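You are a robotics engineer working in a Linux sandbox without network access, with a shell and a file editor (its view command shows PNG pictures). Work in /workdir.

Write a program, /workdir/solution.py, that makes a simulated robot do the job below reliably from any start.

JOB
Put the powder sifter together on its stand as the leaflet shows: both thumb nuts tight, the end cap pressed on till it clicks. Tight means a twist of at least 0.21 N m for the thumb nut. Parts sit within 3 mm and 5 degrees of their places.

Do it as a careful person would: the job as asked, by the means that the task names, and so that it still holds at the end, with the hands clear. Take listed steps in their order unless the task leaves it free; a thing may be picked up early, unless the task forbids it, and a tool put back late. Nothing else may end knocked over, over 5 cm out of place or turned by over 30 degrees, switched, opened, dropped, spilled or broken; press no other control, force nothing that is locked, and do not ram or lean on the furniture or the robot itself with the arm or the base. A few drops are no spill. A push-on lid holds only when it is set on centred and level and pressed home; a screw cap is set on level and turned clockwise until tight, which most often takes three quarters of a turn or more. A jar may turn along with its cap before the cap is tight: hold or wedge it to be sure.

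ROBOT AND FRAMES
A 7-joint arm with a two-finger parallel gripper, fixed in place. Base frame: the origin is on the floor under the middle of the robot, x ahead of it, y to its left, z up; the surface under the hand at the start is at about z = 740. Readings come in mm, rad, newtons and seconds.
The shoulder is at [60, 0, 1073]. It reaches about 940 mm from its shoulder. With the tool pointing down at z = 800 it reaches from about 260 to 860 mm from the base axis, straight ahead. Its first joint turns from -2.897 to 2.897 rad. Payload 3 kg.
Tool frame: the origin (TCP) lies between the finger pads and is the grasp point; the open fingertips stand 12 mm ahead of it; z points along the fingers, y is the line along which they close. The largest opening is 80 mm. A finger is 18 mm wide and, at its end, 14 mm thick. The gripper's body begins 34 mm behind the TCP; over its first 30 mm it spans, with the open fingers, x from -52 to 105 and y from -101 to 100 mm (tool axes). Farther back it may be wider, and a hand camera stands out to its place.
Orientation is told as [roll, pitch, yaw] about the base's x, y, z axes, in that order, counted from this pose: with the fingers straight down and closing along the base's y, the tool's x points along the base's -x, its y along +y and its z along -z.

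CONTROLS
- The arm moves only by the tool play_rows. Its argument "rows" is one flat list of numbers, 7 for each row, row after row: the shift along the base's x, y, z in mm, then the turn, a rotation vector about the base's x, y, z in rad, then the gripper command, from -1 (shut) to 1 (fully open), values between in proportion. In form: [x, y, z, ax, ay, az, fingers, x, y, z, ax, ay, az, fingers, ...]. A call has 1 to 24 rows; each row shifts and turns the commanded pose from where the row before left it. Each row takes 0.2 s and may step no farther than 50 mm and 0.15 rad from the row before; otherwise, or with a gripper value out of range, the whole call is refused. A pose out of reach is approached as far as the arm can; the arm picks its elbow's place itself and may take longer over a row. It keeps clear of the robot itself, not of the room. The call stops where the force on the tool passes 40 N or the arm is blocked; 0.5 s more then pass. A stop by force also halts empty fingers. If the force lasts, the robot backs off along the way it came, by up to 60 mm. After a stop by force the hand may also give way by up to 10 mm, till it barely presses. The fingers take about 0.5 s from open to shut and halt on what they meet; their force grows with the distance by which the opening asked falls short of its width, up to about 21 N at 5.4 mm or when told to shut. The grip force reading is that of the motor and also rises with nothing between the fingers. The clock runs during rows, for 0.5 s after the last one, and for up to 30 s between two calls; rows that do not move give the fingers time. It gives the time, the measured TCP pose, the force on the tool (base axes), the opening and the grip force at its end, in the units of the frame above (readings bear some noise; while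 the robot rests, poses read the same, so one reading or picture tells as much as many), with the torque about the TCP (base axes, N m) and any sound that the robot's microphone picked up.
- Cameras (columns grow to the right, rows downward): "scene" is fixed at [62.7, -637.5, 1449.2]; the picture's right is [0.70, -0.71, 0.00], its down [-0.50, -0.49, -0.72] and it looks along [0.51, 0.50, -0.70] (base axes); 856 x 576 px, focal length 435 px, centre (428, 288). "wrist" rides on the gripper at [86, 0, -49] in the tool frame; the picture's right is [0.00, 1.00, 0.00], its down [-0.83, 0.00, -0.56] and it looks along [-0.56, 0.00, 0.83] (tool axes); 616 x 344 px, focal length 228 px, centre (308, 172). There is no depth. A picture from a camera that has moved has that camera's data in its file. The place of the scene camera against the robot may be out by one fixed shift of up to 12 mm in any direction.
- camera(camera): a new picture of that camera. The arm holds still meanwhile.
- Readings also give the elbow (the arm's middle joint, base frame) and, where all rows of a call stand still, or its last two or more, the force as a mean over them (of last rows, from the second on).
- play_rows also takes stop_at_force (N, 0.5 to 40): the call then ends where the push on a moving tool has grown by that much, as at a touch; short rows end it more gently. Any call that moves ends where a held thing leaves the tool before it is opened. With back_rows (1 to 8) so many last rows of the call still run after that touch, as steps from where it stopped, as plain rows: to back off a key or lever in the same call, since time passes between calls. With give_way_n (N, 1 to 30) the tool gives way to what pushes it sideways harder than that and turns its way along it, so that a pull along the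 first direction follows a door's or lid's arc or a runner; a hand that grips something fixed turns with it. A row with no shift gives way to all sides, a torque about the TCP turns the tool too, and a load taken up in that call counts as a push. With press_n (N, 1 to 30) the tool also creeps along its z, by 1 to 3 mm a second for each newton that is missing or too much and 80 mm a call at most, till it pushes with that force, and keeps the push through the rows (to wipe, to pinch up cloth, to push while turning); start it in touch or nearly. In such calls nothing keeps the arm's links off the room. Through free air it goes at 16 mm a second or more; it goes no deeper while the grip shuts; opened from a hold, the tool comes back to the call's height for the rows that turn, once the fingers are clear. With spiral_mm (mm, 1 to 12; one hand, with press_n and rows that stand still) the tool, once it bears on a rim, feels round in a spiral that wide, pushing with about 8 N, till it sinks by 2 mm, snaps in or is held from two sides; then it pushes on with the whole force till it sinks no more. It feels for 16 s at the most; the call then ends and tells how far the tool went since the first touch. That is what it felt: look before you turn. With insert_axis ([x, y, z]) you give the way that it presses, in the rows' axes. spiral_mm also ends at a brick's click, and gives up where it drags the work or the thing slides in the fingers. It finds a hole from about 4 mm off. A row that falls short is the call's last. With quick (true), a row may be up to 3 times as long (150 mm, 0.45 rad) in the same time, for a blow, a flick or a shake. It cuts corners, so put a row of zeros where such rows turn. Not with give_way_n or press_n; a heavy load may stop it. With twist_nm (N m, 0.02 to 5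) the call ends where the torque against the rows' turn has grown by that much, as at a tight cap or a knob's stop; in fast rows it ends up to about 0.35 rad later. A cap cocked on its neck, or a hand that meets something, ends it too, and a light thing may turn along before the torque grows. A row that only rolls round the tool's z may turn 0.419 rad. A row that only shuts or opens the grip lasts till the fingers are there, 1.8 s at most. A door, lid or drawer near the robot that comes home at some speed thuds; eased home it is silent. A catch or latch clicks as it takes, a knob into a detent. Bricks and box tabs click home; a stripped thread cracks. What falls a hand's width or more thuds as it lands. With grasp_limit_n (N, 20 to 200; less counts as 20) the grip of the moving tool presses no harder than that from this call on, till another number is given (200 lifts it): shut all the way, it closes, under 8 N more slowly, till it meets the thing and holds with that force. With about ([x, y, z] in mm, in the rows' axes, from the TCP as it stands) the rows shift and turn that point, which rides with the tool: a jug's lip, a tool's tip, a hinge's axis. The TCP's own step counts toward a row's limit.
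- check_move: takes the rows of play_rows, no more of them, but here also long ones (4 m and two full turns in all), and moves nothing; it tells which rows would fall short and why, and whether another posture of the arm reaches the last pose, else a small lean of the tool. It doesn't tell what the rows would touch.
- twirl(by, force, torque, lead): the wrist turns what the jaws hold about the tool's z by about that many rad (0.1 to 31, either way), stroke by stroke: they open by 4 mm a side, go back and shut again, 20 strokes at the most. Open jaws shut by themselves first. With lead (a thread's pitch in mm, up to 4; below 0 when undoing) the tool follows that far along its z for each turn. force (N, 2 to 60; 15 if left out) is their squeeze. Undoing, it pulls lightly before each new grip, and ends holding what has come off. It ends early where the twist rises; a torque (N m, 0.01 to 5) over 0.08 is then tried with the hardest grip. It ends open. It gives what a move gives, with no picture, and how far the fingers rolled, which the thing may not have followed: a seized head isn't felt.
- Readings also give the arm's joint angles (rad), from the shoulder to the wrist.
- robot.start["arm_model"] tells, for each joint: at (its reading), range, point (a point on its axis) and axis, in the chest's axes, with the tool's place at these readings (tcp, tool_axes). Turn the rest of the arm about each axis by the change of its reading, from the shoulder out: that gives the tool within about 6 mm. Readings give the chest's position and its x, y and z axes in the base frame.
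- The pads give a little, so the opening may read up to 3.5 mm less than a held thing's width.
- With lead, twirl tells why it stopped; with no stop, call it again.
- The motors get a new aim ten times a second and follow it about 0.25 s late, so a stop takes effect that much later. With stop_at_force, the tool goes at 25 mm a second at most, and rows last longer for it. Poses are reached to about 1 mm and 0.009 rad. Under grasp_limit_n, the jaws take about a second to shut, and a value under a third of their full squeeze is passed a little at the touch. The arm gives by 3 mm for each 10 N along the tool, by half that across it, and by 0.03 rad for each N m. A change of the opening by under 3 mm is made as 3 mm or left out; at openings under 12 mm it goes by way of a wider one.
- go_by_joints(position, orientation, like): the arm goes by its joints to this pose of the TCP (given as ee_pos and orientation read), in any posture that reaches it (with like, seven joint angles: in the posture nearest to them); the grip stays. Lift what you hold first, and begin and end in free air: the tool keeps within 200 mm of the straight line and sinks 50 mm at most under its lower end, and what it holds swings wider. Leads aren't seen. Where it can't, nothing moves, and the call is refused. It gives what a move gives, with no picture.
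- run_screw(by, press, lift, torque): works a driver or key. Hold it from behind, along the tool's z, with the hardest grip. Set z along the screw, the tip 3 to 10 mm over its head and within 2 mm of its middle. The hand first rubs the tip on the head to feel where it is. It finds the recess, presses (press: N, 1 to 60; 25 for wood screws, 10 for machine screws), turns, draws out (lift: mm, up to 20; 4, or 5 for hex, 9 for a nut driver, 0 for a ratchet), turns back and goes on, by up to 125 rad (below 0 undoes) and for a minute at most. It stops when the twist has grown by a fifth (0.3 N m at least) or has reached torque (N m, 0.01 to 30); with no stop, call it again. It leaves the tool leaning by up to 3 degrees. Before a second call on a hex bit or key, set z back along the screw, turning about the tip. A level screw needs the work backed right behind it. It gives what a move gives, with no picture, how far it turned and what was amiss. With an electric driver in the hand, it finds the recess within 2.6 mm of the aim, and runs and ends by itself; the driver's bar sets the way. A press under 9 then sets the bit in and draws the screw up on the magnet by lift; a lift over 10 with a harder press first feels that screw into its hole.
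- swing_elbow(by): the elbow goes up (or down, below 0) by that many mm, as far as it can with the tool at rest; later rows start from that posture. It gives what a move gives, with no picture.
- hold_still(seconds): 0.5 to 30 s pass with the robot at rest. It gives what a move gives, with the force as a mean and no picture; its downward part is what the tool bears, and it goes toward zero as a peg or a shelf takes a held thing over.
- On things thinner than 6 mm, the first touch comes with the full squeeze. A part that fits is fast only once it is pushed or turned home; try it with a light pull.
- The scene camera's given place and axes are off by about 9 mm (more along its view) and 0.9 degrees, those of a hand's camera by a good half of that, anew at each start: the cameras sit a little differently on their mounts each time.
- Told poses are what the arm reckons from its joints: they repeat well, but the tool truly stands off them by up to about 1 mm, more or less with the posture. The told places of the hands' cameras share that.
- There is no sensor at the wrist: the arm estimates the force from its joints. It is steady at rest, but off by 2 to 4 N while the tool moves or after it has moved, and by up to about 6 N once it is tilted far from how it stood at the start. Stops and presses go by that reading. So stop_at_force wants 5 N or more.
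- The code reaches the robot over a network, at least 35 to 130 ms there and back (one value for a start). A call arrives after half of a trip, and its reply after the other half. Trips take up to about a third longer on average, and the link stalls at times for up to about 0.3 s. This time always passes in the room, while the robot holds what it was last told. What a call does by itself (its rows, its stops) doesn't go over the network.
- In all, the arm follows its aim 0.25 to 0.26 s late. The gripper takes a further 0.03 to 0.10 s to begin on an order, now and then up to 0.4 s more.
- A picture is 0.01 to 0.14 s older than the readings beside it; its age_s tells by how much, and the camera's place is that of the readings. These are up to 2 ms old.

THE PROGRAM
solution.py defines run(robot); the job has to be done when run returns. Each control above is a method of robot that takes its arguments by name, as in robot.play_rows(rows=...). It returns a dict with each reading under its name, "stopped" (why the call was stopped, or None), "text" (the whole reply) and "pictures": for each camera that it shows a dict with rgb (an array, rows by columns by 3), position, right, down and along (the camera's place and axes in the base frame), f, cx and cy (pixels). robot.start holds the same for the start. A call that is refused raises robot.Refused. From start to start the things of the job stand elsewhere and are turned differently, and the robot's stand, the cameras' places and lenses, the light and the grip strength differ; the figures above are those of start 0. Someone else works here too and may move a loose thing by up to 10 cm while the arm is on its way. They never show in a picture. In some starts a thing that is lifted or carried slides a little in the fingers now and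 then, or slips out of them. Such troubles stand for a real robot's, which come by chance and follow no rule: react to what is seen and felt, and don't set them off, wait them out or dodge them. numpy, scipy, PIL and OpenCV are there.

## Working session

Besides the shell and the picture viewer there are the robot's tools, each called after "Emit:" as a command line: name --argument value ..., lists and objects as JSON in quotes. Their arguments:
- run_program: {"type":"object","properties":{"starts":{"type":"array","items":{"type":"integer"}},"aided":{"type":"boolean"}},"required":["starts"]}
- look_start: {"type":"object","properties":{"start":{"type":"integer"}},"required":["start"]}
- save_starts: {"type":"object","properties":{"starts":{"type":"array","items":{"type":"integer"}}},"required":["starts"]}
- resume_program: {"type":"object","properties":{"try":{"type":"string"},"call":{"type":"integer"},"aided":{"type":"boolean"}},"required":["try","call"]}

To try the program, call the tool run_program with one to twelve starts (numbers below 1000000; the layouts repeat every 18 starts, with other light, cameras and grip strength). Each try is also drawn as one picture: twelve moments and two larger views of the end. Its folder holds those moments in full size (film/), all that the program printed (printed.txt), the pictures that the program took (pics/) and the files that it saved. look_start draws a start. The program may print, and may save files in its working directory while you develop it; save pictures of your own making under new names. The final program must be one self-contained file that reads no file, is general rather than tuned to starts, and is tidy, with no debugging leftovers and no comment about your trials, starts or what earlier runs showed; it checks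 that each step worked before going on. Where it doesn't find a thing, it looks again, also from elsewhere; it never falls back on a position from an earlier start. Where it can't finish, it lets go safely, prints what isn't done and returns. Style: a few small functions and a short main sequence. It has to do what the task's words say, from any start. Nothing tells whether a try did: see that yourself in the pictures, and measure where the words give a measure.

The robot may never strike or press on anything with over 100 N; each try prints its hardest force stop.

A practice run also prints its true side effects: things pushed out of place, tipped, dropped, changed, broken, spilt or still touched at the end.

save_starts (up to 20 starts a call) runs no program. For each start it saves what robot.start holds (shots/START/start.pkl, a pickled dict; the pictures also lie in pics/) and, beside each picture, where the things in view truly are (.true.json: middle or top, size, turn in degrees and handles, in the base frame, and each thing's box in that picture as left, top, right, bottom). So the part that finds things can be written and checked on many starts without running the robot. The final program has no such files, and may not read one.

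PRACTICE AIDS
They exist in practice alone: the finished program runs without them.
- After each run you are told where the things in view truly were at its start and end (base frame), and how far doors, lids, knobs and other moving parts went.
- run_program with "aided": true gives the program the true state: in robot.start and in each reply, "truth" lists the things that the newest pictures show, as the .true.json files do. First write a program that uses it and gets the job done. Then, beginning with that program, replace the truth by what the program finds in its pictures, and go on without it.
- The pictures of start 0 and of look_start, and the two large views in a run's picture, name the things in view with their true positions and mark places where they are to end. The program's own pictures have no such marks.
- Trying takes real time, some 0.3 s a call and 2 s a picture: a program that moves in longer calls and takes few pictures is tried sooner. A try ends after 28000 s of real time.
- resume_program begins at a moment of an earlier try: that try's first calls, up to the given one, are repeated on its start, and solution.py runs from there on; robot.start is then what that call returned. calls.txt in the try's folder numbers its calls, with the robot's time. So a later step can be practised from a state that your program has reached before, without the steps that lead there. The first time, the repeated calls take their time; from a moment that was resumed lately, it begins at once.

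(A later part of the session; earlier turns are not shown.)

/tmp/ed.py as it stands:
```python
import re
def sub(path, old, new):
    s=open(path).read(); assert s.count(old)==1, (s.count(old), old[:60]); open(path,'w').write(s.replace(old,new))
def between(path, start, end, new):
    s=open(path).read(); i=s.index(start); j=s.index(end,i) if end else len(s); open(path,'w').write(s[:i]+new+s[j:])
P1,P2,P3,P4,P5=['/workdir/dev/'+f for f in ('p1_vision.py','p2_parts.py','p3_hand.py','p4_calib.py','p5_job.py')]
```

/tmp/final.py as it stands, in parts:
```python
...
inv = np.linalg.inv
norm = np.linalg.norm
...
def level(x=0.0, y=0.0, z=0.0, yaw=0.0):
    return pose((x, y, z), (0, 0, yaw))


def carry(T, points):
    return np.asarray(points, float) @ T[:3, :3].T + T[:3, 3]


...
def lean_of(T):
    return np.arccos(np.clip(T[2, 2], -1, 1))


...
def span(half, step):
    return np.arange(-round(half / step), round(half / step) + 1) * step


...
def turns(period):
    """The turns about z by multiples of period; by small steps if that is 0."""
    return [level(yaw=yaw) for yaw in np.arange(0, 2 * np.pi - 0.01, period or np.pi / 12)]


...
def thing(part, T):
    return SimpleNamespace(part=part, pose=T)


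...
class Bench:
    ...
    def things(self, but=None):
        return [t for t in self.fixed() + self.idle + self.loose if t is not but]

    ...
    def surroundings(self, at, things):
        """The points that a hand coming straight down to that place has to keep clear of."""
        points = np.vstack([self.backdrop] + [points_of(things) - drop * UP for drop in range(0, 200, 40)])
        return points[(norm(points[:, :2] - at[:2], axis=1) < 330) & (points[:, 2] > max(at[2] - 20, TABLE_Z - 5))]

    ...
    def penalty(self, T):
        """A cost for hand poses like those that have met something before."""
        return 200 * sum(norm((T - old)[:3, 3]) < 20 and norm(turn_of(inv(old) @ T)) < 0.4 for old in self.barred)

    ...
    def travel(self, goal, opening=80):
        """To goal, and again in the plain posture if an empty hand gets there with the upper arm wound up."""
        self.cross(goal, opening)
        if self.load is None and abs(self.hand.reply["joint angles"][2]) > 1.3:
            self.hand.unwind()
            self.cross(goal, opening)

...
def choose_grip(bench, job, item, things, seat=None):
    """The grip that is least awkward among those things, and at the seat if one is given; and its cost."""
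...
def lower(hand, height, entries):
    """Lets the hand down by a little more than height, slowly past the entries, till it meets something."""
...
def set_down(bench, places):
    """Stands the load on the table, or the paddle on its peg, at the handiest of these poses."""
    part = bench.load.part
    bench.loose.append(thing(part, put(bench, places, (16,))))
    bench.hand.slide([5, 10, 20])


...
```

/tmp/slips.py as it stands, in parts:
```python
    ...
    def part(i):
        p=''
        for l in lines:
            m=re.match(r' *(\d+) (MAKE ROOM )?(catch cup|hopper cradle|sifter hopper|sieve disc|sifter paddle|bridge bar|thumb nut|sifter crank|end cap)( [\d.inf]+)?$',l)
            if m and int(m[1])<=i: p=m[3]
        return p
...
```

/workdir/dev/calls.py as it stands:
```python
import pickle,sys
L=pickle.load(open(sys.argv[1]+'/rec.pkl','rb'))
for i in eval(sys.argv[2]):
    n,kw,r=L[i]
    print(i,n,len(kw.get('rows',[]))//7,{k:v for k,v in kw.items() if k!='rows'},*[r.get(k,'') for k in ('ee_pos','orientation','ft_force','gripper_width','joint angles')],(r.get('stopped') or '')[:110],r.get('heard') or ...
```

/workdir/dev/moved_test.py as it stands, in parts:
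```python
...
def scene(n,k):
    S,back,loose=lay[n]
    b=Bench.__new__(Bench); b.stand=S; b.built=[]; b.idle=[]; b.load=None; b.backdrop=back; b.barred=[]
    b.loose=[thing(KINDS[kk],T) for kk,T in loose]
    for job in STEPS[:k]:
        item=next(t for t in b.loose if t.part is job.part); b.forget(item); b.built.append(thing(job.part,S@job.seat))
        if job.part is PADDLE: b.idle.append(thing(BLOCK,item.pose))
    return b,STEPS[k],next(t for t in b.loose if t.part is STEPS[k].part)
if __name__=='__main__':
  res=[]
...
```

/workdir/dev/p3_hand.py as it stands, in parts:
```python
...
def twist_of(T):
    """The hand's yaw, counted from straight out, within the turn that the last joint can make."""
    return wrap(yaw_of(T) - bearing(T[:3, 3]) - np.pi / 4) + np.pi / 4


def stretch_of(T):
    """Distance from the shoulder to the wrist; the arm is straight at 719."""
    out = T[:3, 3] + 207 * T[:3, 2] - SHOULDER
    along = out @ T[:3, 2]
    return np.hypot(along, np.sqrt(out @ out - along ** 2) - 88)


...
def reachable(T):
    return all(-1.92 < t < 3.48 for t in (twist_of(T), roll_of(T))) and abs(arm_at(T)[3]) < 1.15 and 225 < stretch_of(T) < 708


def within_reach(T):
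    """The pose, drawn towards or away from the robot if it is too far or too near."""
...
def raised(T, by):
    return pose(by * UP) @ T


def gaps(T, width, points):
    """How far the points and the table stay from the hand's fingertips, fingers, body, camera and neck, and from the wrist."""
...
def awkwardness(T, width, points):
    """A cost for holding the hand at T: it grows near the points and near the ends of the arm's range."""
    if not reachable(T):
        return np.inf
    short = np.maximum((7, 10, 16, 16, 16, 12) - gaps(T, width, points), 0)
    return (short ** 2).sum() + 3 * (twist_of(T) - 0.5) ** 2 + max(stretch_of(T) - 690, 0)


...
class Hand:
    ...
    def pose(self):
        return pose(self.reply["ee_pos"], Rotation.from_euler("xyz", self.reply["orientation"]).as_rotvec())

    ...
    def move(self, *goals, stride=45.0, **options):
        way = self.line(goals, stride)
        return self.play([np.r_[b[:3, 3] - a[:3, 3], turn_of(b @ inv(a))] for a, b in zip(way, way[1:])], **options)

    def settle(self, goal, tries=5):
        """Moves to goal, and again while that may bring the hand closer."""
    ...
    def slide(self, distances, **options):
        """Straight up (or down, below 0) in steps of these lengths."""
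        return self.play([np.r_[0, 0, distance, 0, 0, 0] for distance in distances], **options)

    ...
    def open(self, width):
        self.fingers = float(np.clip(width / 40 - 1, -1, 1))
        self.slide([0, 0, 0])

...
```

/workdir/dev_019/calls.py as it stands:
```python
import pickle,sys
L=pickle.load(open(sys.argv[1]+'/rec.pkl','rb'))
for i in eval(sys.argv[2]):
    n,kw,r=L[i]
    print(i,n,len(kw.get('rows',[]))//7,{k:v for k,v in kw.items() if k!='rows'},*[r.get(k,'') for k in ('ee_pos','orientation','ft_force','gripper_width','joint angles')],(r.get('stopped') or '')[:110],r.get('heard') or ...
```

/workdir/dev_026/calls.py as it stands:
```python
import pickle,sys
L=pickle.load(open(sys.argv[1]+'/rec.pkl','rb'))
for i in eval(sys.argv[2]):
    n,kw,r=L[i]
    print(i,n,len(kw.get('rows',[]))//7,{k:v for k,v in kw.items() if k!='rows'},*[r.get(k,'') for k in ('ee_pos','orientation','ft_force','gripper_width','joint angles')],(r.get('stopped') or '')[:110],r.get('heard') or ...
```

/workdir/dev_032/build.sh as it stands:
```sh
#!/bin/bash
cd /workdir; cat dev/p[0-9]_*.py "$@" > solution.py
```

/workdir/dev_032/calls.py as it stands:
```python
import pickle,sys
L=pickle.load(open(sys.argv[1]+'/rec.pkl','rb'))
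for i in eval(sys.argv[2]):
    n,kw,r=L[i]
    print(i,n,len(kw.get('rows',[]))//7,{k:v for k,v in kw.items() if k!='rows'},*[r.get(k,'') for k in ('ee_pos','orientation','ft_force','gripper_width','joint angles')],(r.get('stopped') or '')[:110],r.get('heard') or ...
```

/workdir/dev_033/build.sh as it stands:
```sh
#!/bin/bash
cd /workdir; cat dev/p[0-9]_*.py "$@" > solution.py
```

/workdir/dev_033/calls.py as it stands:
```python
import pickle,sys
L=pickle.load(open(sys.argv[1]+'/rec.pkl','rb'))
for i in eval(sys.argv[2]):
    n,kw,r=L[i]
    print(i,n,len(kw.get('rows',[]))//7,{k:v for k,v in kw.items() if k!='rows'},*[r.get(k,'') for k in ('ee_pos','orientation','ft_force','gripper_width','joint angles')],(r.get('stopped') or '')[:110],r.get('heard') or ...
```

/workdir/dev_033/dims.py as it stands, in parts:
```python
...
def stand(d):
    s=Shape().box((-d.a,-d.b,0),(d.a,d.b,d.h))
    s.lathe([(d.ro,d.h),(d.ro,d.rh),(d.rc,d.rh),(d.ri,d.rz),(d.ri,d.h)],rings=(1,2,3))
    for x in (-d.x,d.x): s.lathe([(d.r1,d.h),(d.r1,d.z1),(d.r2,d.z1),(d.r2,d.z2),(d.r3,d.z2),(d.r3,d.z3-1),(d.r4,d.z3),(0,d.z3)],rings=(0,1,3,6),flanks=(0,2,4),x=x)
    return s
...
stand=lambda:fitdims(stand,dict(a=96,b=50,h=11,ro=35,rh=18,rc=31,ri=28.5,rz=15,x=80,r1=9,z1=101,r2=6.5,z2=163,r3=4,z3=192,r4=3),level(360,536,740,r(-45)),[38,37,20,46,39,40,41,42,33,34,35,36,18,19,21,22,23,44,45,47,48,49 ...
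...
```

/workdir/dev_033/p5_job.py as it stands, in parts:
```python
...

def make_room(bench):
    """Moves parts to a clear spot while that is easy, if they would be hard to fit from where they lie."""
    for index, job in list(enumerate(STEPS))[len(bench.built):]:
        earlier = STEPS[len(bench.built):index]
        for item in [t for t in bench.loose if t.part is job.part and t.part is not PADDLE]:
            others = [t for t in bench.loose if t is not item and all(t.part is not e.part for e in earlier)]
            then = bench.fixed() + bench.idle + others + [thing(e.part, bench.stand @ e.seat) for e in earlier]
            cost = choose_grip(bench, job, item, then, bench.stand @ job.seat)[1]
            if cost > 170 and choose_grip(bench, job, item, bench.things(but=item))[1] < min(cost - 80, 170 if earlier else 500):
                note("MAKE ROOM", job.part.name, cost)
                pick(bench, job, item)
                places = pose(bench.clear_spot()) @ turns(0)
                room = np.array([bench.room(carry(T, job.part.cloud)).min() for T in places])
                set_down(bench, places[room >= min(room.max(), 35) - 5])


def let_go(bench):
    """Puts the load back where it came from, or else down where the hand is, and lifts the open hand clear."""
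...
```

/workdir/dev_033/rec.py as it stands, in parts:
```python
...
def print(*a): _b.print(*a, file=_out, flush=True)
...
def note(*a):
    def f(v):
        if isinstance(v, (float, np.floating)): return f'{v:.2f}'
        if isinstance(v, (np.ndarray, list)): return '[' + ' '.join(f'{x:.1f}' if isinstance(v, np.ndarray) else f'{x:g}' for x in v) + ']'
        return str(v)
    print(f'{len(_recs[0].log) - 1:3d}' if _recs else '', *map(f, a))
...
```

```bash
cd /workdir; cat > /tmp/m3.py <<'E'
import sys; sys.argv=['x','[]','0']
exec(open('/workdir/dev/moved_test.py').read().split("if __name__")[0])
res=pickle.load(open('/tmp/moved1.pkl','rb'))+pickle.load(open('/tmp/moved2.pkl','rb'))
bad=[r for r in res if r[3]>500]+[(1,1,level(348,798,740,np.radians(-40)),1494)]
print(len(res),len(bad), 'over 170:',sum(r[3]>170 for r in res))
pickle.dump(bad,open('/tmp/bad.pkl','wb'))
for n,k,T,c in bad:
    b,job,item=scene(n,k); item.pose=T; here=b.surroundings(T[:3,3],b.things(but=item))
    out=[]
    for rank,ways in enumerate(job.holds):
      for H,w in ways:
        for lean in np.radians(span(49,7)):
          for t in turns(job.part.period):
            G=T@t@raised(H,8*abs(lean))@pose(turn=(0,lean,0))
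            if reachable(G): out.append((awkwardness(G,min(w+20,76),here),np.degrees(lean),stretch_of(G),gaps(G,min(w+20,76),here).round()))
    o=min(out,key=lambda o:o[0]) if out else ('none',)
    note(n,job.part.name,carry(inv(b.stand),T[:3,3])[:2],'r',round(norm(T[:2,3])),'c',float(c),'|',*o)
E
python3 /tmp/m3.py
```

```text
972 22 over 170: 39
0 bridge bar [212.4 271.7] r 901 c 6006.67 | 5909.37 28.00 707.35 [11.0 22.0 -12.0 5.0 -24.0 -46.0]
0 bridge bar [244.2 265.8] r 896 c 4334.59 | 4237.28 28.00 699.58 [11.0 22.0 6.0 25.0 -15.0 -44.0]
1 hopper cradle [-344.2 111.1] r 874 c 2113.15 | 1420.78 -35.00 705.84 [11.0 12.0 -7.0 -13.0 51.0 21.0]
1 hopper cradle [-283.3 180.8] r 906 c inf | 1707.67 -42.00 705.59 [12.0 20.0 30.0 -25.0 49.0 21.0]
4 hopper cradle [-179.2 121.7] r 809 c 716.12 | 631.03 14.00 672.03 [10.0 23.0 3.0 -5.0 18.0 10.0]
5 bridge bar [112.1 71.7] r 654 c 885.32 | 824.66 -14.00 481.18 [10.0 23.0 3.0 25.0 5.0 -11.0]
6 thumb nut [-13.2 -74.8] r 522 c 1092.78 | 1074.45 -7.00 404.07 [8.0 16.0 9.0 -11.0 -1.0 61.0]
7 bridge bar [252.1 246.7] r 845 c inf | none
9 thumb nut [-125.7 280.6] r 847 c 2430.39 | 2393.74 -14.00 702.10 [-0.0 -1.0 -20.0 -8.0 -1.0 6.0]
10 hopper cradle [-207.4 202.3] r 892 c inf | 3690.20 -42.00 703.58 [12.0 20.0 25.0 -25.0 37.0 -33.0]
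10 sifter hopper [-357.5 119.6] r 908 c inf | 19.04 -49.00 703.42 [63.0 70.0 76.0 14.0 73.0 87.0]
10 sifter hopper [-390.7 93.8] r 910 c inf | none
10 sifter hopper [-405.5 106.5] r 929 c inf | none
10 sifter hopper [-381.7 72.2] r 888 c inf | 2.90 -42.00 692.88 [62.0 70.0 80.0 25.0 104.0 90.0]
10 thumb nut [44.7 -75.6] r 534 c 710.79 | 692.47 -7.00 416.22 [5.0 15.0 18.0 -8.0 6.0 89.0]
10 thumb nut [10.7 -81.6] r 541 c 555.59 | 518.94 -14.00 418.21 [12.0 21.0 15.0 -6.0 12.0 38.0]
12 end cap [25.2 -74.0] r 515 c 977.63 | 959.31 -7.00 390.67 [4.0 13.0 11.0 -10.0 0.0 94.0]
15 bridge bar [85.6 240.6] r 773 c 877.02 | 841.49 -7.00 653.35 [10.0 13.0 -13.0 38.0 11.0 69.0]
16 end cap [235.7 319.2] r 913 c inf | 984.25 35.00 701.55 [-1.0 -4.0 -1.0 -3.0 44.0 97.0]
16 end cap [219.5 333.3] r 925 c inf | 1519.23 42.00 707.10 [11.0 -6.0 -7.0 -10.0 40.0 76.0]
16 end cap [291.1 326.2] r 932 c inf | none
1 hopper cradle [-198.3 180.0] r 871 c 1494.00 | 1372.40 -28.00 706.10 [11.0 22.0 38.0 -1.0 39.0 -21.0]
```

```bash
cd /workdir; cat > /tmp/m4.py <<'E'
import sys; sys.argv=['x','[]','0']
exec(open('/workdir/dev/moved_test.py').read().split("if __name__")[0])
bad=pickle.load(open('/tmp/bad.pkl','rb'))
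for n,k,T,c in bad:
    b,job,item=scene(n,k); item.pose=T; here=b.surroundings(T[:3,3],b.things(but=item))
    if job.part.height>45: continue
    t0=time.time()
    tops=np.vstack([p for c_,p in job.part.patches if c_!='table']); tops=tops[np.unique(np.round(tops[:,:2]/20),axis=0,return_index=True)[1]]
    out=[]
    for p in carry(T,tops):
        for t in turns(0):
            for lean in np.radians(span(45,15)):
                G=pose(p)@t@pose(turn=(0,lean,0))@pose((-9*np.sign(lean),0,12))
                if reachable(G): out.append((awkwardness(G,0,here),np.degrees(lean),stretch_of(G),twist_of(G),gaps(G,0,here).round(),carry(inv(T),p)))
    o=min(out,key=lambda o:o[0]) if out else ('none',)
    note(n,job.part.name,len(tops),round(time.time()-t0),carry(inv(b.stand),T[:3,3])[:2],'r',round(norm(T[:2,3])),'c',float(c),'|',*o)
E
python3 /tmp/m4.py
```

```text
0 bridge bar 9 1 [212.4 271.7] r 901 c 6006.67 | 136.02 -30.00 687.29 0.51 [20.0 30.0 17.0 4.0 58.0 16.0] [51.7 -8.0 12.0]
0 bridge bar 9 1 [244.2 265.8] r 896 c 4334.59 | 11.29 -15.00 701.29 0.52 [20.0 33.0 23.0 33.0 49.0 33.0] [72.6 -8.0 12.0]
1 hopper cradle 24 2 [-344.2 111.1] r 874 c 2113.15 | 9.99 30.00 689.80 2.32 [20.0 30.0 45.0 27.0 26.0 42.0] [70.9 -9.0 12.0]
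1 hopper cradle 24 1 [-283.3 180.8] r 906 c inf | 15.61 45.00 694.75 2.37 [19.0 27.0 35.0 15.0 29.0 40.0] [31.1 -31.1 12.0]
4 hopper cradle 24 9 [-179.2 121.7] r 809 c 716.12 | 4.69 30.00 690.39 1.70 [20.0 30.0 26.0 19.0 18.0 24.0] [-38.6 -10.4 12.0]
5 bridge bar 9 11 [112.1 71.7] r 654 c 885.32 | 1.36 45.00 654.97 -0.08 [19.0 27.0 19.0 15.0 46.0 53.0] [72.6 -8.0 12.0]
6 thumb nut 5 6 [-13.2 -74.8] r 522 c 1092.78 | 1049.22 0.00 406.95 -0.63 [24.0 29.0 14.0 -10.0 -4.0 81.0] [-10.8 6.2 16.0]
7 bridge bar 9 5 [252.1 246.7] r 845 c inf | 0.00 -15.00 673.91 0.50 [20.0 33.0 54.0 33.0 104.0 94.0] [51.7 -8.0 12.0]
9 thumb nut 5 3 [-125.7 280.6] r 847 c 2430.39 | 1718.00 -15.00 692.12 -0.37 [5.0 -10.0 -8.0 -11.0 14.0 10.0] [6.2 10.8 16.0]
10 hopper cradle 24 3 [-207.4 202.3] r 892 c inf | 793.85 -30.00 707.73 0.78 [20.0 30.0 14.0 4.0 49.0 -13.0] [-31.1 31.1 12.0]
10 thumb nut 5 10 [44.7 -75.6] r 534 c 710.79 | 529.77 0.00 423.61 -0.18 [23.0 31.0 22.0 -4.0 4.0 90.0] [10.5 -0.0 16.0]
10 thumb nut 5 8 [10.7 -81.6] r 541 c 555.59 | 301.26 45.00 464.11 1.58 [23.0 23.0 -1.0 18.0 13.0 69.0] [10.5 -0.0 16.0]
12 end cap 1 1 [25.2 -74.0] r 515 c 977.63 | 1621.10 0.00 407.50 -0.02 [12.0 21.0 6.0 -11.0 -12.0 79.0] [1.0 0.0 13.0]
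15 bridge bar 9 12 [85.6 240.6] r 773 c 877.02 | 0.01 -15.00 608.86 0.46 [20.0 33.0 19.0 20.0 49.0 22.0] [-69.1 -8.0 12.0]
16 end cap 1 0 [235.7 319.2] r 913 c inf | 722.64 45.00 690.41 3.03 [1.0 -0.0 -5.0 6.0 46.0 59.0] [1.0 0.0 13.0]
16 end cap 1 0 [219.5 333.3] r 925 c inf | 1764.61 -45.00 704.69 0.39 [2.0 -5.0 12.0 -22.0 67.0 99.0] [1.0 0.0 13.0]
16 end cap 1 0 [291.1 326.2] r 932 c inf | 388.59 45.00 705.87 3.09 [20.0 28.0 -3.0 16.0 47.0 99.0] [1.0 0.0 13.0]
1 hopper cradle 24 4 [-198.3 180.0] r 871 c 1494.00 | 8.30 30.00 688.53 2.16 [20.0 30.0 42.0 32.0 60.0 22.0] [0.0 -40.0 12.0]
```

```bash
cd /workdir; cat > /tmp/e3.py <<'E'
exec(open('/tmp/ed.py').read())
sub(P5, '''def make_room(bench):
    """Moves parts to a clear spot while that is easy, if they would be hard to fit from where they lie."""
''', '''def choose_drag(bench, job, item):
    """The hand's poses before and after the slide that leaves a flat part easiest to grip, and a cost."""
    part, others, cloud = item.part, bench.things(but=item), carry(item.pose, item.part.cloud)
    here = bench.surroundings(item.pose[:3, 3], others)
    tops = np.vstack([points for colour, points in part.patches if colour != "table"])
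    tops = tops[np.unique(np.round(tops[:, :2] / 20), axis=0, return_index=True)[1]]
    touches = [pose(top) @ turn @ pose(turn=(0, lean, 0)) @ pose((-9 * np.sign(lean), 0, 12))
               for top, turn, lean in product(carry(item.pose, tops[tops[:, 2] < 20]), turns(0), span(0.75, 0.25))]
    touches = sorted(touches, key=lambda T: awkwardness(T, 0, here) + bench.penalty(T) + 30 * lean_of(T))[:30]
    room, options = min(bench.room(cloud, but=item).min(), 15) - 2, [(None, None, np.inf)]
    for turn, length in product(turns(np.pi / 8), (45, 90)):
        way = [pose(share * length * turn[:3, 0]) for share in (0, 0.25, 0.5, 0.75, 1)]
        after = thing(part, way[-1] @ item.pose)
        if (touches and carry(inv(bench.stand), after.pose[:3, 3])[1] > -110
                and all(bench.room(carry(shift, cloud), but=item).min() > room for shift in way)):
            costs = [max(awkwardness(shift @ T, 0, here) for shift in way) + bench.penalty(T) + 30 * lean_of(T) for T in touches]
            if min(costs) < 400:
                touch, gripping = touches[np.argmin(costs)], choose_grip(bench, job, after, others, bench.stand @ job.seat)[1]
                options.append((touch, way[-1] @ touch, min(costs) + min(gripping, 900 - length)))
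    return min(options, key=lambda option: option[2])


def drag(bench, job, item):
    """Slides a flat part that the hand cannot grip to a handier place, with the shut fingertips on its top."""
    hand, (touch, end, cost) = bench.hand, choose_drag(bench, job, item)
    if touch is None:
        return
    note("DRAG", job.part.name, cost, carry(inv(item.pose), touch[:3, 3]), (end - touch)[:3, 3], np.degrees(lean_of(touch)), twist_of(touch))
    bench.barred.append(touch)
    bench.travel(within_reach(raised(touch, 50)), 0)
    hand.settle(raised(touch, 15), tries=2)
    lower(hand, 18, ())
    note("  touched", (hand.pose - touch)[:3, 3], hand.force, hand.reply["stopped"])
    if abs((hand.pose - touch)[2, 3]) < 6:
        hand.move(pose((end - touch)[:3, 3]) @ hand.pose, stride=5, press_n=8, insert_axis=[0, 0, -1])
        item.pose = pose((hand.pose - touch)[:3, 3] * (1, 1, 0)) @ item.pose
    note("  dragged", (hand.pose - end)[:3, 3], hand.force, hand.reply["stopped"], item.pose[:3, 3])
    hand.slide([5, 10, 20])


def make_room(bench):
    """Moves parts to a clear spot while that is easy, if they would be hard to fit from where they lie."""
''')
sub(P5, '''                set_down(bench, places[room >= min(room.max(), 35) - 5])
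''', '''                set_down(bench, places[room >= min(room.max(), 35) - 5])
            elif cost > 500 and not earlier:
                drag(bench, job, item)
''')
E
python3 /tmp/e3.py; cat > /tmp/m5.py <<'E'
import sys; sys.argv=['x','[]','0']
exec(open('/workdir/dev/moved_test.py').read().split("if __name__")[0])
bad=pickle.load(open('/tmp/bad.pkl','rb'))
for n,k,T,c in bad:
    b,job,item=scene(n,k); item.pose=T; t0=time.time()
    a,e,cost=choose_drag(b,job,item)
    if a is None: note(n,job.part.name,round(time.time()-t0),'none'); continue
    item.pose=pose((e-a)[:3,3])@T
    note(n,job.part.name,round(time.time()-t0),carry(inv(b.stand),T[:3,3])[:2],'->',carry(inv(b.stand),item.pose[:3,3])[:2],'c',float(cost),'lean',np.degrees(lean_of(a)),'then',float(choose_grip(b,job,item,b.things(but=item),b.stand@job.seat)[1]))
E
python3 /tmp/m5.py
```

```text
0 bridge bar 11 [212.4 271.7] -> [276.1 208.1] c 143.12 lean 28.65 then 34.29
0 bridge bar 13 [244.2 265.8] -> [307.9 202.2] c 53.78 lean 14.32 then 33.30
1 hopper cradle 8 [-344.2 111.1] -> [-261.1 76.6] c 41.48 lean 28.65 then 5.85
1 hopper cradle 9 [-283.3 180.8] -> [-249.0 97.6] c 235.61 lean 28.65 then 5.96
4 hopper cradle 14 [-179.2 121.7] -> [-96.1 156.3] c 163.43 lean 14.32 then 134.78
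5 bridge bar 24 [112.1 71.7] -> [112.1 161.7] c 36.51 lean 14.32 then 23.94
6 thumb nut 12 none
7 bridge bar 13 [252.1 246.7] -> [217.9 163.5] c 17.52 lean 14.32 then 10.02
9 thumb nut 12 none
10 hopper cradle 7 none
10 sifter hopper 0 none
10 sifter hopper 0 none
10 sifter hopper 0 none
10 sifter hopper 0 none
10 thumb nut 16 none
10 thumb nut 16 [10.7 -81.6] -> [-79.3 -81.8] c 388.73 lean 14.32 then 24.82
12 end cap 18 none
15 bridge bar 52 [85.6 240.6] -> [85.6 195.6] c 10.74 lean 0.00 then 10.70
16 end cap 3 none
16 end cap 2 none
16 end cap 3 none
1 hopper cradle 21 [-198.3 180.0] -> [-232.9 96.9] c 29.20 lean 28.65 then 5.89
```

```bash
cd /workdir; cat > /tmp/e4.py <<'E'
exec(open('/tmp/ed.py').read())
sub(P5, '''    touches = sorted(touches, key=lambda T: awkwardness(T, 0, here) + bench.penalty(T) + 30 * lean_of(T))[:30]
''', '''    points = np.vstack([here, cloud[part.cloud[:, 2] > 20]])
    touches = sorted(touches, key=lambda T: awkwardness(T, 0, points) + bench.penalty(T) + 30 * lean_of(T))[:30]
''')
E
python3 /tmp/e4.py; echo 'RUN, NBUILT, NSTEPS = "035_start181", 1, 1' > /tmp/cfg.py; dev/build.sh /tmp/cfg.py dev/x_resume.py dev/rec.py; diff <(python3 -c "import json;print(json.load(open('runs/034_start181/pics/000_wrist.json')))") <(python3 -c "import json;print(json.load(open('runs/035_start181/pics/000_wrist.json')))") | cut -c1-400
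```

```text
(no output)
```

Emit:
resume_program --try "034_start181" --call 56

```text
start 181: the program ran to its end; ended at 471 s after 105 calls; force stops 0; side effects: none; picture: runs/036_start181/film.png
truly, at the start (base frame, mm): catch cup middle [421.0, 674.0, 770.0], turned -94.0 degrees; hopper cradle middle [254.0, 817.0, 746.0], turned -38.0 degrees; sifter hopper middle [89.0, 770.0, 776.0], turned 24.0 degrees; sieve disc middle [504.0, 587.0, 759.0], turned -55.0 degrees; sifter paddle middle [671.0, 343.0, 788.0], turned -74.0 degrees; bridge bar middle [599.0, 495.0, 746.0], turned -124.0 degrees; sifter crank middle [460.0, 333.0, 759.0], turned -121.0 degrees; thumb nut middle [136.0, 523.0, 748.0], turned 13.0 degrees; thumb nut middle [267.0, 391.0, 748.0], turned -84.0 degrees; end cap middle [644.0, 407.0, 748.0], turned -45.0 degrees
truly, at the end (base frame, mm): catch cup middle [361.0, 530.0, 782.0], turned -79.0 degrees; hopper cradle middle [361.0, 530.0, 851.0], turned -45.0 degrees; sifter hopper middle [89.0, 770.0, 776.0], turned 24.0 degrees; sieve disc middle [504.0, 587.0, 759.0], turned -55.0 degrees; sifter paddle middle [671.0, 343.0, 788.0], turned -74.0 degrees; bridge bar middle [599.0, 495.0, 746.0], turned -124.0 degrees; sifter crank middle [460.0, 333.0, 759.0], turned -121.0 degrees; thumb nut middle [136.0, 523.0, 748.0], turned 13.0 degrees; thumb nut middle [267.0, 391.0, 748.0], turned -84.0 degrees; end cap middle [644.0, 407.0, 748.0], turned -45.0 degrees; peg block middle [671.0, 343.0, 754.0], turned -74.0 degrees; leaflet middle [621.0, 812.0, 873.0], turned -42.0 degrees
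```

```bash
cd /workdir; cat runs/036_start181/log.txt | cut -c1-200
```

```text
 21 survey 9 crank[470. 350.]0.97 bar[599. 496.]0.95 disc[504. 587.]0.83 cradle[349. 800.]0.82 cap[643. 407.]0.80 nut[136. 523.]0.69 hopper[ 89. 770.]0.64 paddle[671. 343.]0.61 nut[267. 392.]0.47
 21 hopper cradle
 21 TROUBLE the hopper cradle is not to be seen
 42 survey 9 crank[471. 351.]0.97 bar[600. 496.]0.96 disc[504. 588.]0.84 cradle[348. 799.]0.83 cap[644. 408.]0.79 nut[136. 524.]0.72 paddle[672. 344.]0.64 hopper[ 88. 771.]0.58 nut[267. 392.]0.42
 42   strays hopper cradle [349. 800.]0.51 [653. 574.]0.04
 49   inspected hopper cradle [348.0 798.7 740.8] 0.19 0.78
 49 DRAG hopper cradle 29.31 [11.6 -36.9 26.8] [-83.1 -34.4 0.0] 28.65 2.18
 53 TROUBLE the arm does not get where it should
 75 survey 9 bar[599. 496.]0.98 crank[470. 350.]0.96 disc[504. 587.]0.83 cradle[349. 799.]0.80 cap[644. 407.]0.79 nut[136. 523.]0.75 hopper[ 89. 770.]0.65 paddle[673. 344.]0.63 nut[267. 392.]0.49
 75 DRAG hopper cradle 35.81 [19.3 32.6 26.8] [-83.1 -34.4 0.0] 28.65 2.41
 79   touched [-0.2 0.5 0.1] [-1.2 -1.3 2.5] stopped in row 9: the force on the tool changed by as much as was asked; the commanded pose now lies on the row's line, as far along as the tool got
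 80   dragged [-0.3 1.2 0.1] [1.8 -1.0 6.4] None [265.2 766.1 740.3]
 81   grip 5.87 [0.0 41.8 14.0] gaps [10.3 24.3 50.3 42.0 62.5 19.2] twist 1.11 lean 0.00 stretch 676.78
 86   approach [0.8 0.0 0.6] [266.0 766.2 740.9] 0.81
 93   held [0.0 0.3 -0.1 -0.0] [0.1 -0.0 -0.2 -0.0] 0.78 0.78 
 93   seating 6.38 [62.5 62.3 47.2 13.9 39.1 99.0] 1.28
 93   lifts [49.0 49.0 49.0 129.0 176.0 176.0 176.0 176.0 176.0 176.0]
 95   held [-0.0 0.2 -0.2 -0.0] [0.1 -0.2 -0.1 -0.0] 0.72 0.72 
 95   drift [0.6 0.1 0.7] -0.09 0.73
101   lowered [-0.8 0.2 90.3] [-0.4 -0.3 -0.7] [1.0 0.1 2.3] stopped in row 22: t
102   held [-0.3 0.3 -0.1 -0.0] [-0.2 -0.1 0.3 0.0] 0.68 0.68 
105   drift [0.7 0.0 0.4] -0.11 0.52
105   rests [0.6 0.5 -0.2] -0.33 0.74
done
```

View /workdir/runs/036_start181/film.png

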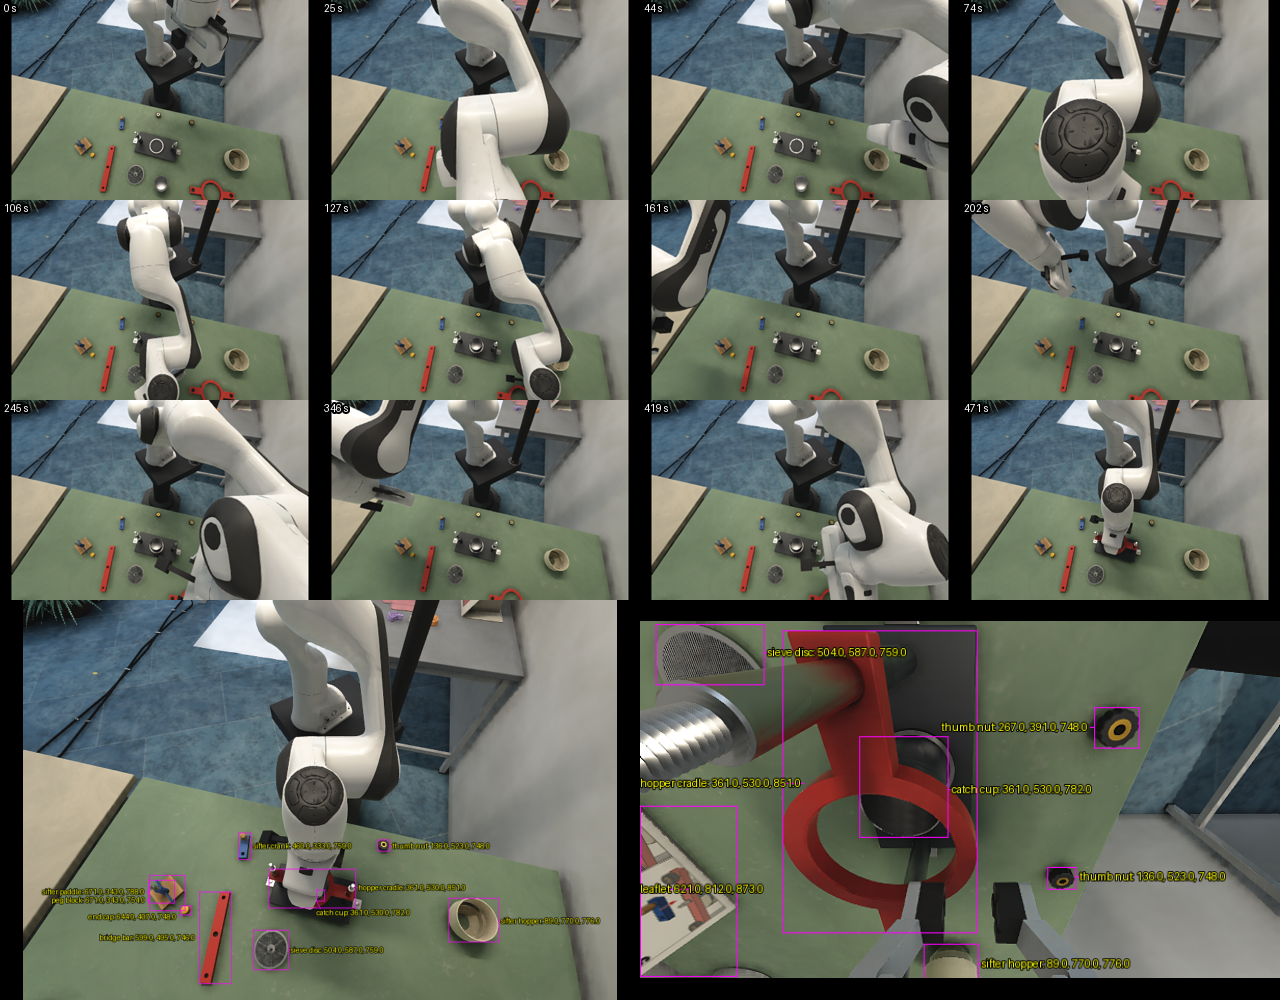

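```bash
cd /workdir; python3 dev/calls.py runs/036_start181 "list(range(46,57))+list(range(74,82))" | cut -c1-260; python3 - <<'E'
import pickle
L=pickle.load(open('/workdir/runs/036_start181/rec.pkl','rb'))
for i in (50,51,52,53): print(i,L[i][2]['text'][:330].replace('\n',' | '))
print([ (j['range']) for j in L[0][2].get('arm_model',{}).get('joints',[])] if isinstance(L[0][2].get('arm_model'),dict) else None)
E
```

```text
46 play_rows 20 {} [368.1, 727.7, 911.4] [0.0, 0.002, 2.025] [0.4, 0.2, 1.8] 80.0 [1.283, 1.033, -0.223, 0.883, 0.201, 1.243, -0.923]  
47 camera 0 {'camera': 'wrist'}       
48 play_rows 20 {} [274.4, 759.5, 910.3] [0.0, -0.002, -0.079] [0.4, 0.2, 1.1] 80.0 [1.522, 1.065, -0.459, 0.887, 0.415, 1.264, 1.232]  
49 camera 0 {'camera': 'wrist'}       
50 play_rows 24 {} [285.6, 757.6, 901.4] [0.007, 0.098, 0.642] [1.0, 2.2, 3.8] 0.0 [1.328, 1.255, -0.222, 0.485, 0.272, 1.492, 0.574]  
51 play_rows 9 {} [288.8, 756.1, 899.4] [-0.012, 0.081, 0.817] [1.9, 0.5, 3.0] 0.0 [1.328, 1.271, -0.213, 0.459, 0.227, 1.501, 0.414]  
52 play_rows 23 {} [288.3, 753.8, 896.5] [-0.016, 0.091, 0.869] [-1.6, 1.4, 4.0] 0.0 [1.328, 1.272, -0.209, 0.461, 0.22, 1.506, 0.361]  
53 play_rows 22 {} [288.2, 753.4, 895.3] [-0.016, 0.093, 0.89] [-0.7, 0.2, 3.0] 0.0 [1.328, 1.279, -0.213, 0.45, 0.222, 1.515, 0.342]  
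54 play_rows 3 {} [288.1, 753.3, 895.2] [-0.016, 0.093, 0.89] [-0.6, 0.4, 3.3] 10.1 [1.328, 1.279, -0.213, 0.45, 0.222, 1.515, 0.342]  
55 play_rows 3 {} [288.1, 750.9, 936.3] [-0.014, 0.087, 0.89] [0.0, 0.3, 2.5] 10.1 [1.314, 1.208, -0.155, 0.473, 0.162, 1.553, 0.351]  
56 play_rows 3 {} [276.4, 713.4, 1049.6] [-0.014, 0.089, 0.89] [0.8, 1.5, 2.2] 10.1 [1.372, 0.812, -0.194, 0.901, 0.157, 1.531, 0.326]  
74 play_rows 13 {} [407.5, 288.5, 1049.5] [-0.004, 0.272, -0.217] [0.7, 3.0, 2.6] 80.0 [1.189, -0.187, -0.552, 2.283, 0.117, 1.201, 0.819]  
75 camera 0 {'camera': 'wrist'}       
76 play_rows 24 {} [335.9, 658.6, 992.5] [-0.001, 0.443, 2.665] [1.0, 0.7, 1.4] 0.0 [1.415, 0.653, -0.187, 1.356, -0.344, 1.237, -1.274]  
77 play_rows 12 {} [311.3, 787.7, 817.0] [0.002, 0.501, -2.613] [-0.2, -0.7, 2.4] 0.0 [1.326, 1.1, -0.044, 1.107, -0.534, 0.642, -1.97]  
78 play_rows 2 {} [312.7, 787.1, 782.2] [0.002, 0.499, -2.621] [0.2, 0.2, -0.2] 0.0 [1.347, 1.18, -0.084, 1.052, -0.494, 0.614, -1.967]  
79 play_rows 9 {'stop_at_force': 6} [312.6, 787.4, 767.2] [0.002, 0.499, -2.621] [-1.2, -1.3, 2.5] 0.0 [1.346, 1.218, -0.084, 1.019, -0.497, 0.609, -1.962] stopped in row 9: the force on the tool changed by as much as was asked; the commanded pose now lies on 
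80 play_rows 19 {'press_n': 8, 'insert_axis': [0, 0, -1]} [229.4, 753.6, 767.2] [-0.004, 0.504, -2.623] [1.8, -1.0, 6.4] 0.0 [1.491, 1.025, -0.147, 1.382, -0.592, 0.492, -1.735]  
81 play_rows 3 {} [228.7, 752.6, 798.6] [-0.004, 0.501, -2.623] [-0.7, -0.1, 0.9] 0.0 [1.482, 0.951, -0.129, 1.426, -0.592, 0.522, -1.756]  
50 clock: 323.9 | ee_pos: [285.6, 757.6, 901.4] | orientation: [0.007, 0.098, 0.642] | ft_force: [1.0, 2.2, 3.8] | wrist_torque: [-0.3, -0.07, 0.18] | gripper_width: 0.0 | grip_force: 24.0 | joint angles: [1.328, 1.255, -0.222, 0.485, 0.272, 1.492, 0.574] | elbow: [155.9, 310.9, 1095.1] | out of reach, approached as far as the arm can: row 8 (row 8:
51 clock: 324.9 | ee_pos: [288.8, 756.1, 899.4] | orientation: [-0.012, 0.081, 0.817] | ft_force: [1.9, 0.5, 3.0] | wrist_torque: [-0.01, -0.13, 0.09] | gripper_width: 0.0 | grip_force: 24.5 | joint angles: [1.328, 1.271, -0.213, 0.459, 0.227, 1.501, 0.414] | elbow: [155.0, 311.9, 1090.1] | out of reach, approached as far as the arm can: row 2 (row 
52 clock: 325.6 | ee_pos: [288.3, 753.8, 896.5] | orientation: [-0.016, 0.091, 0.869] | ft_force: [-1.6, 1.4, 4.0] | wrist_torque: [-0.12, -0.4, 0.06] | gripper_width: 0.0 | grip_force: 24.6 | joint angles: [1.328, 1.272, -0.209, 0.461, 0.22, 1.506, 0.361] | elbow: [155.2, 312.1, 1089.0] | out of reach, approached as far as the arm can: row 1 (row 1
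53 clock: 326.4 | ee_pos: [288.2, 753.4, 895.3] | orientation: [-0.016, 0.093, 0.89] | ft_force: [-0.7, 0.2, 3.0] | wrist_torque: [-0.07, -0.26, 0.24] | gripper_width: 0.0 | grip_force: 23.9 | joint angles: [1.328, 1.279, -0.213, 0.45, 0.222, 1.515, 0.342] | elbow: [155.0, 311.9, 1086.9] | out of reach, approached as far as the arm can: row 1 (row 1
[]
```

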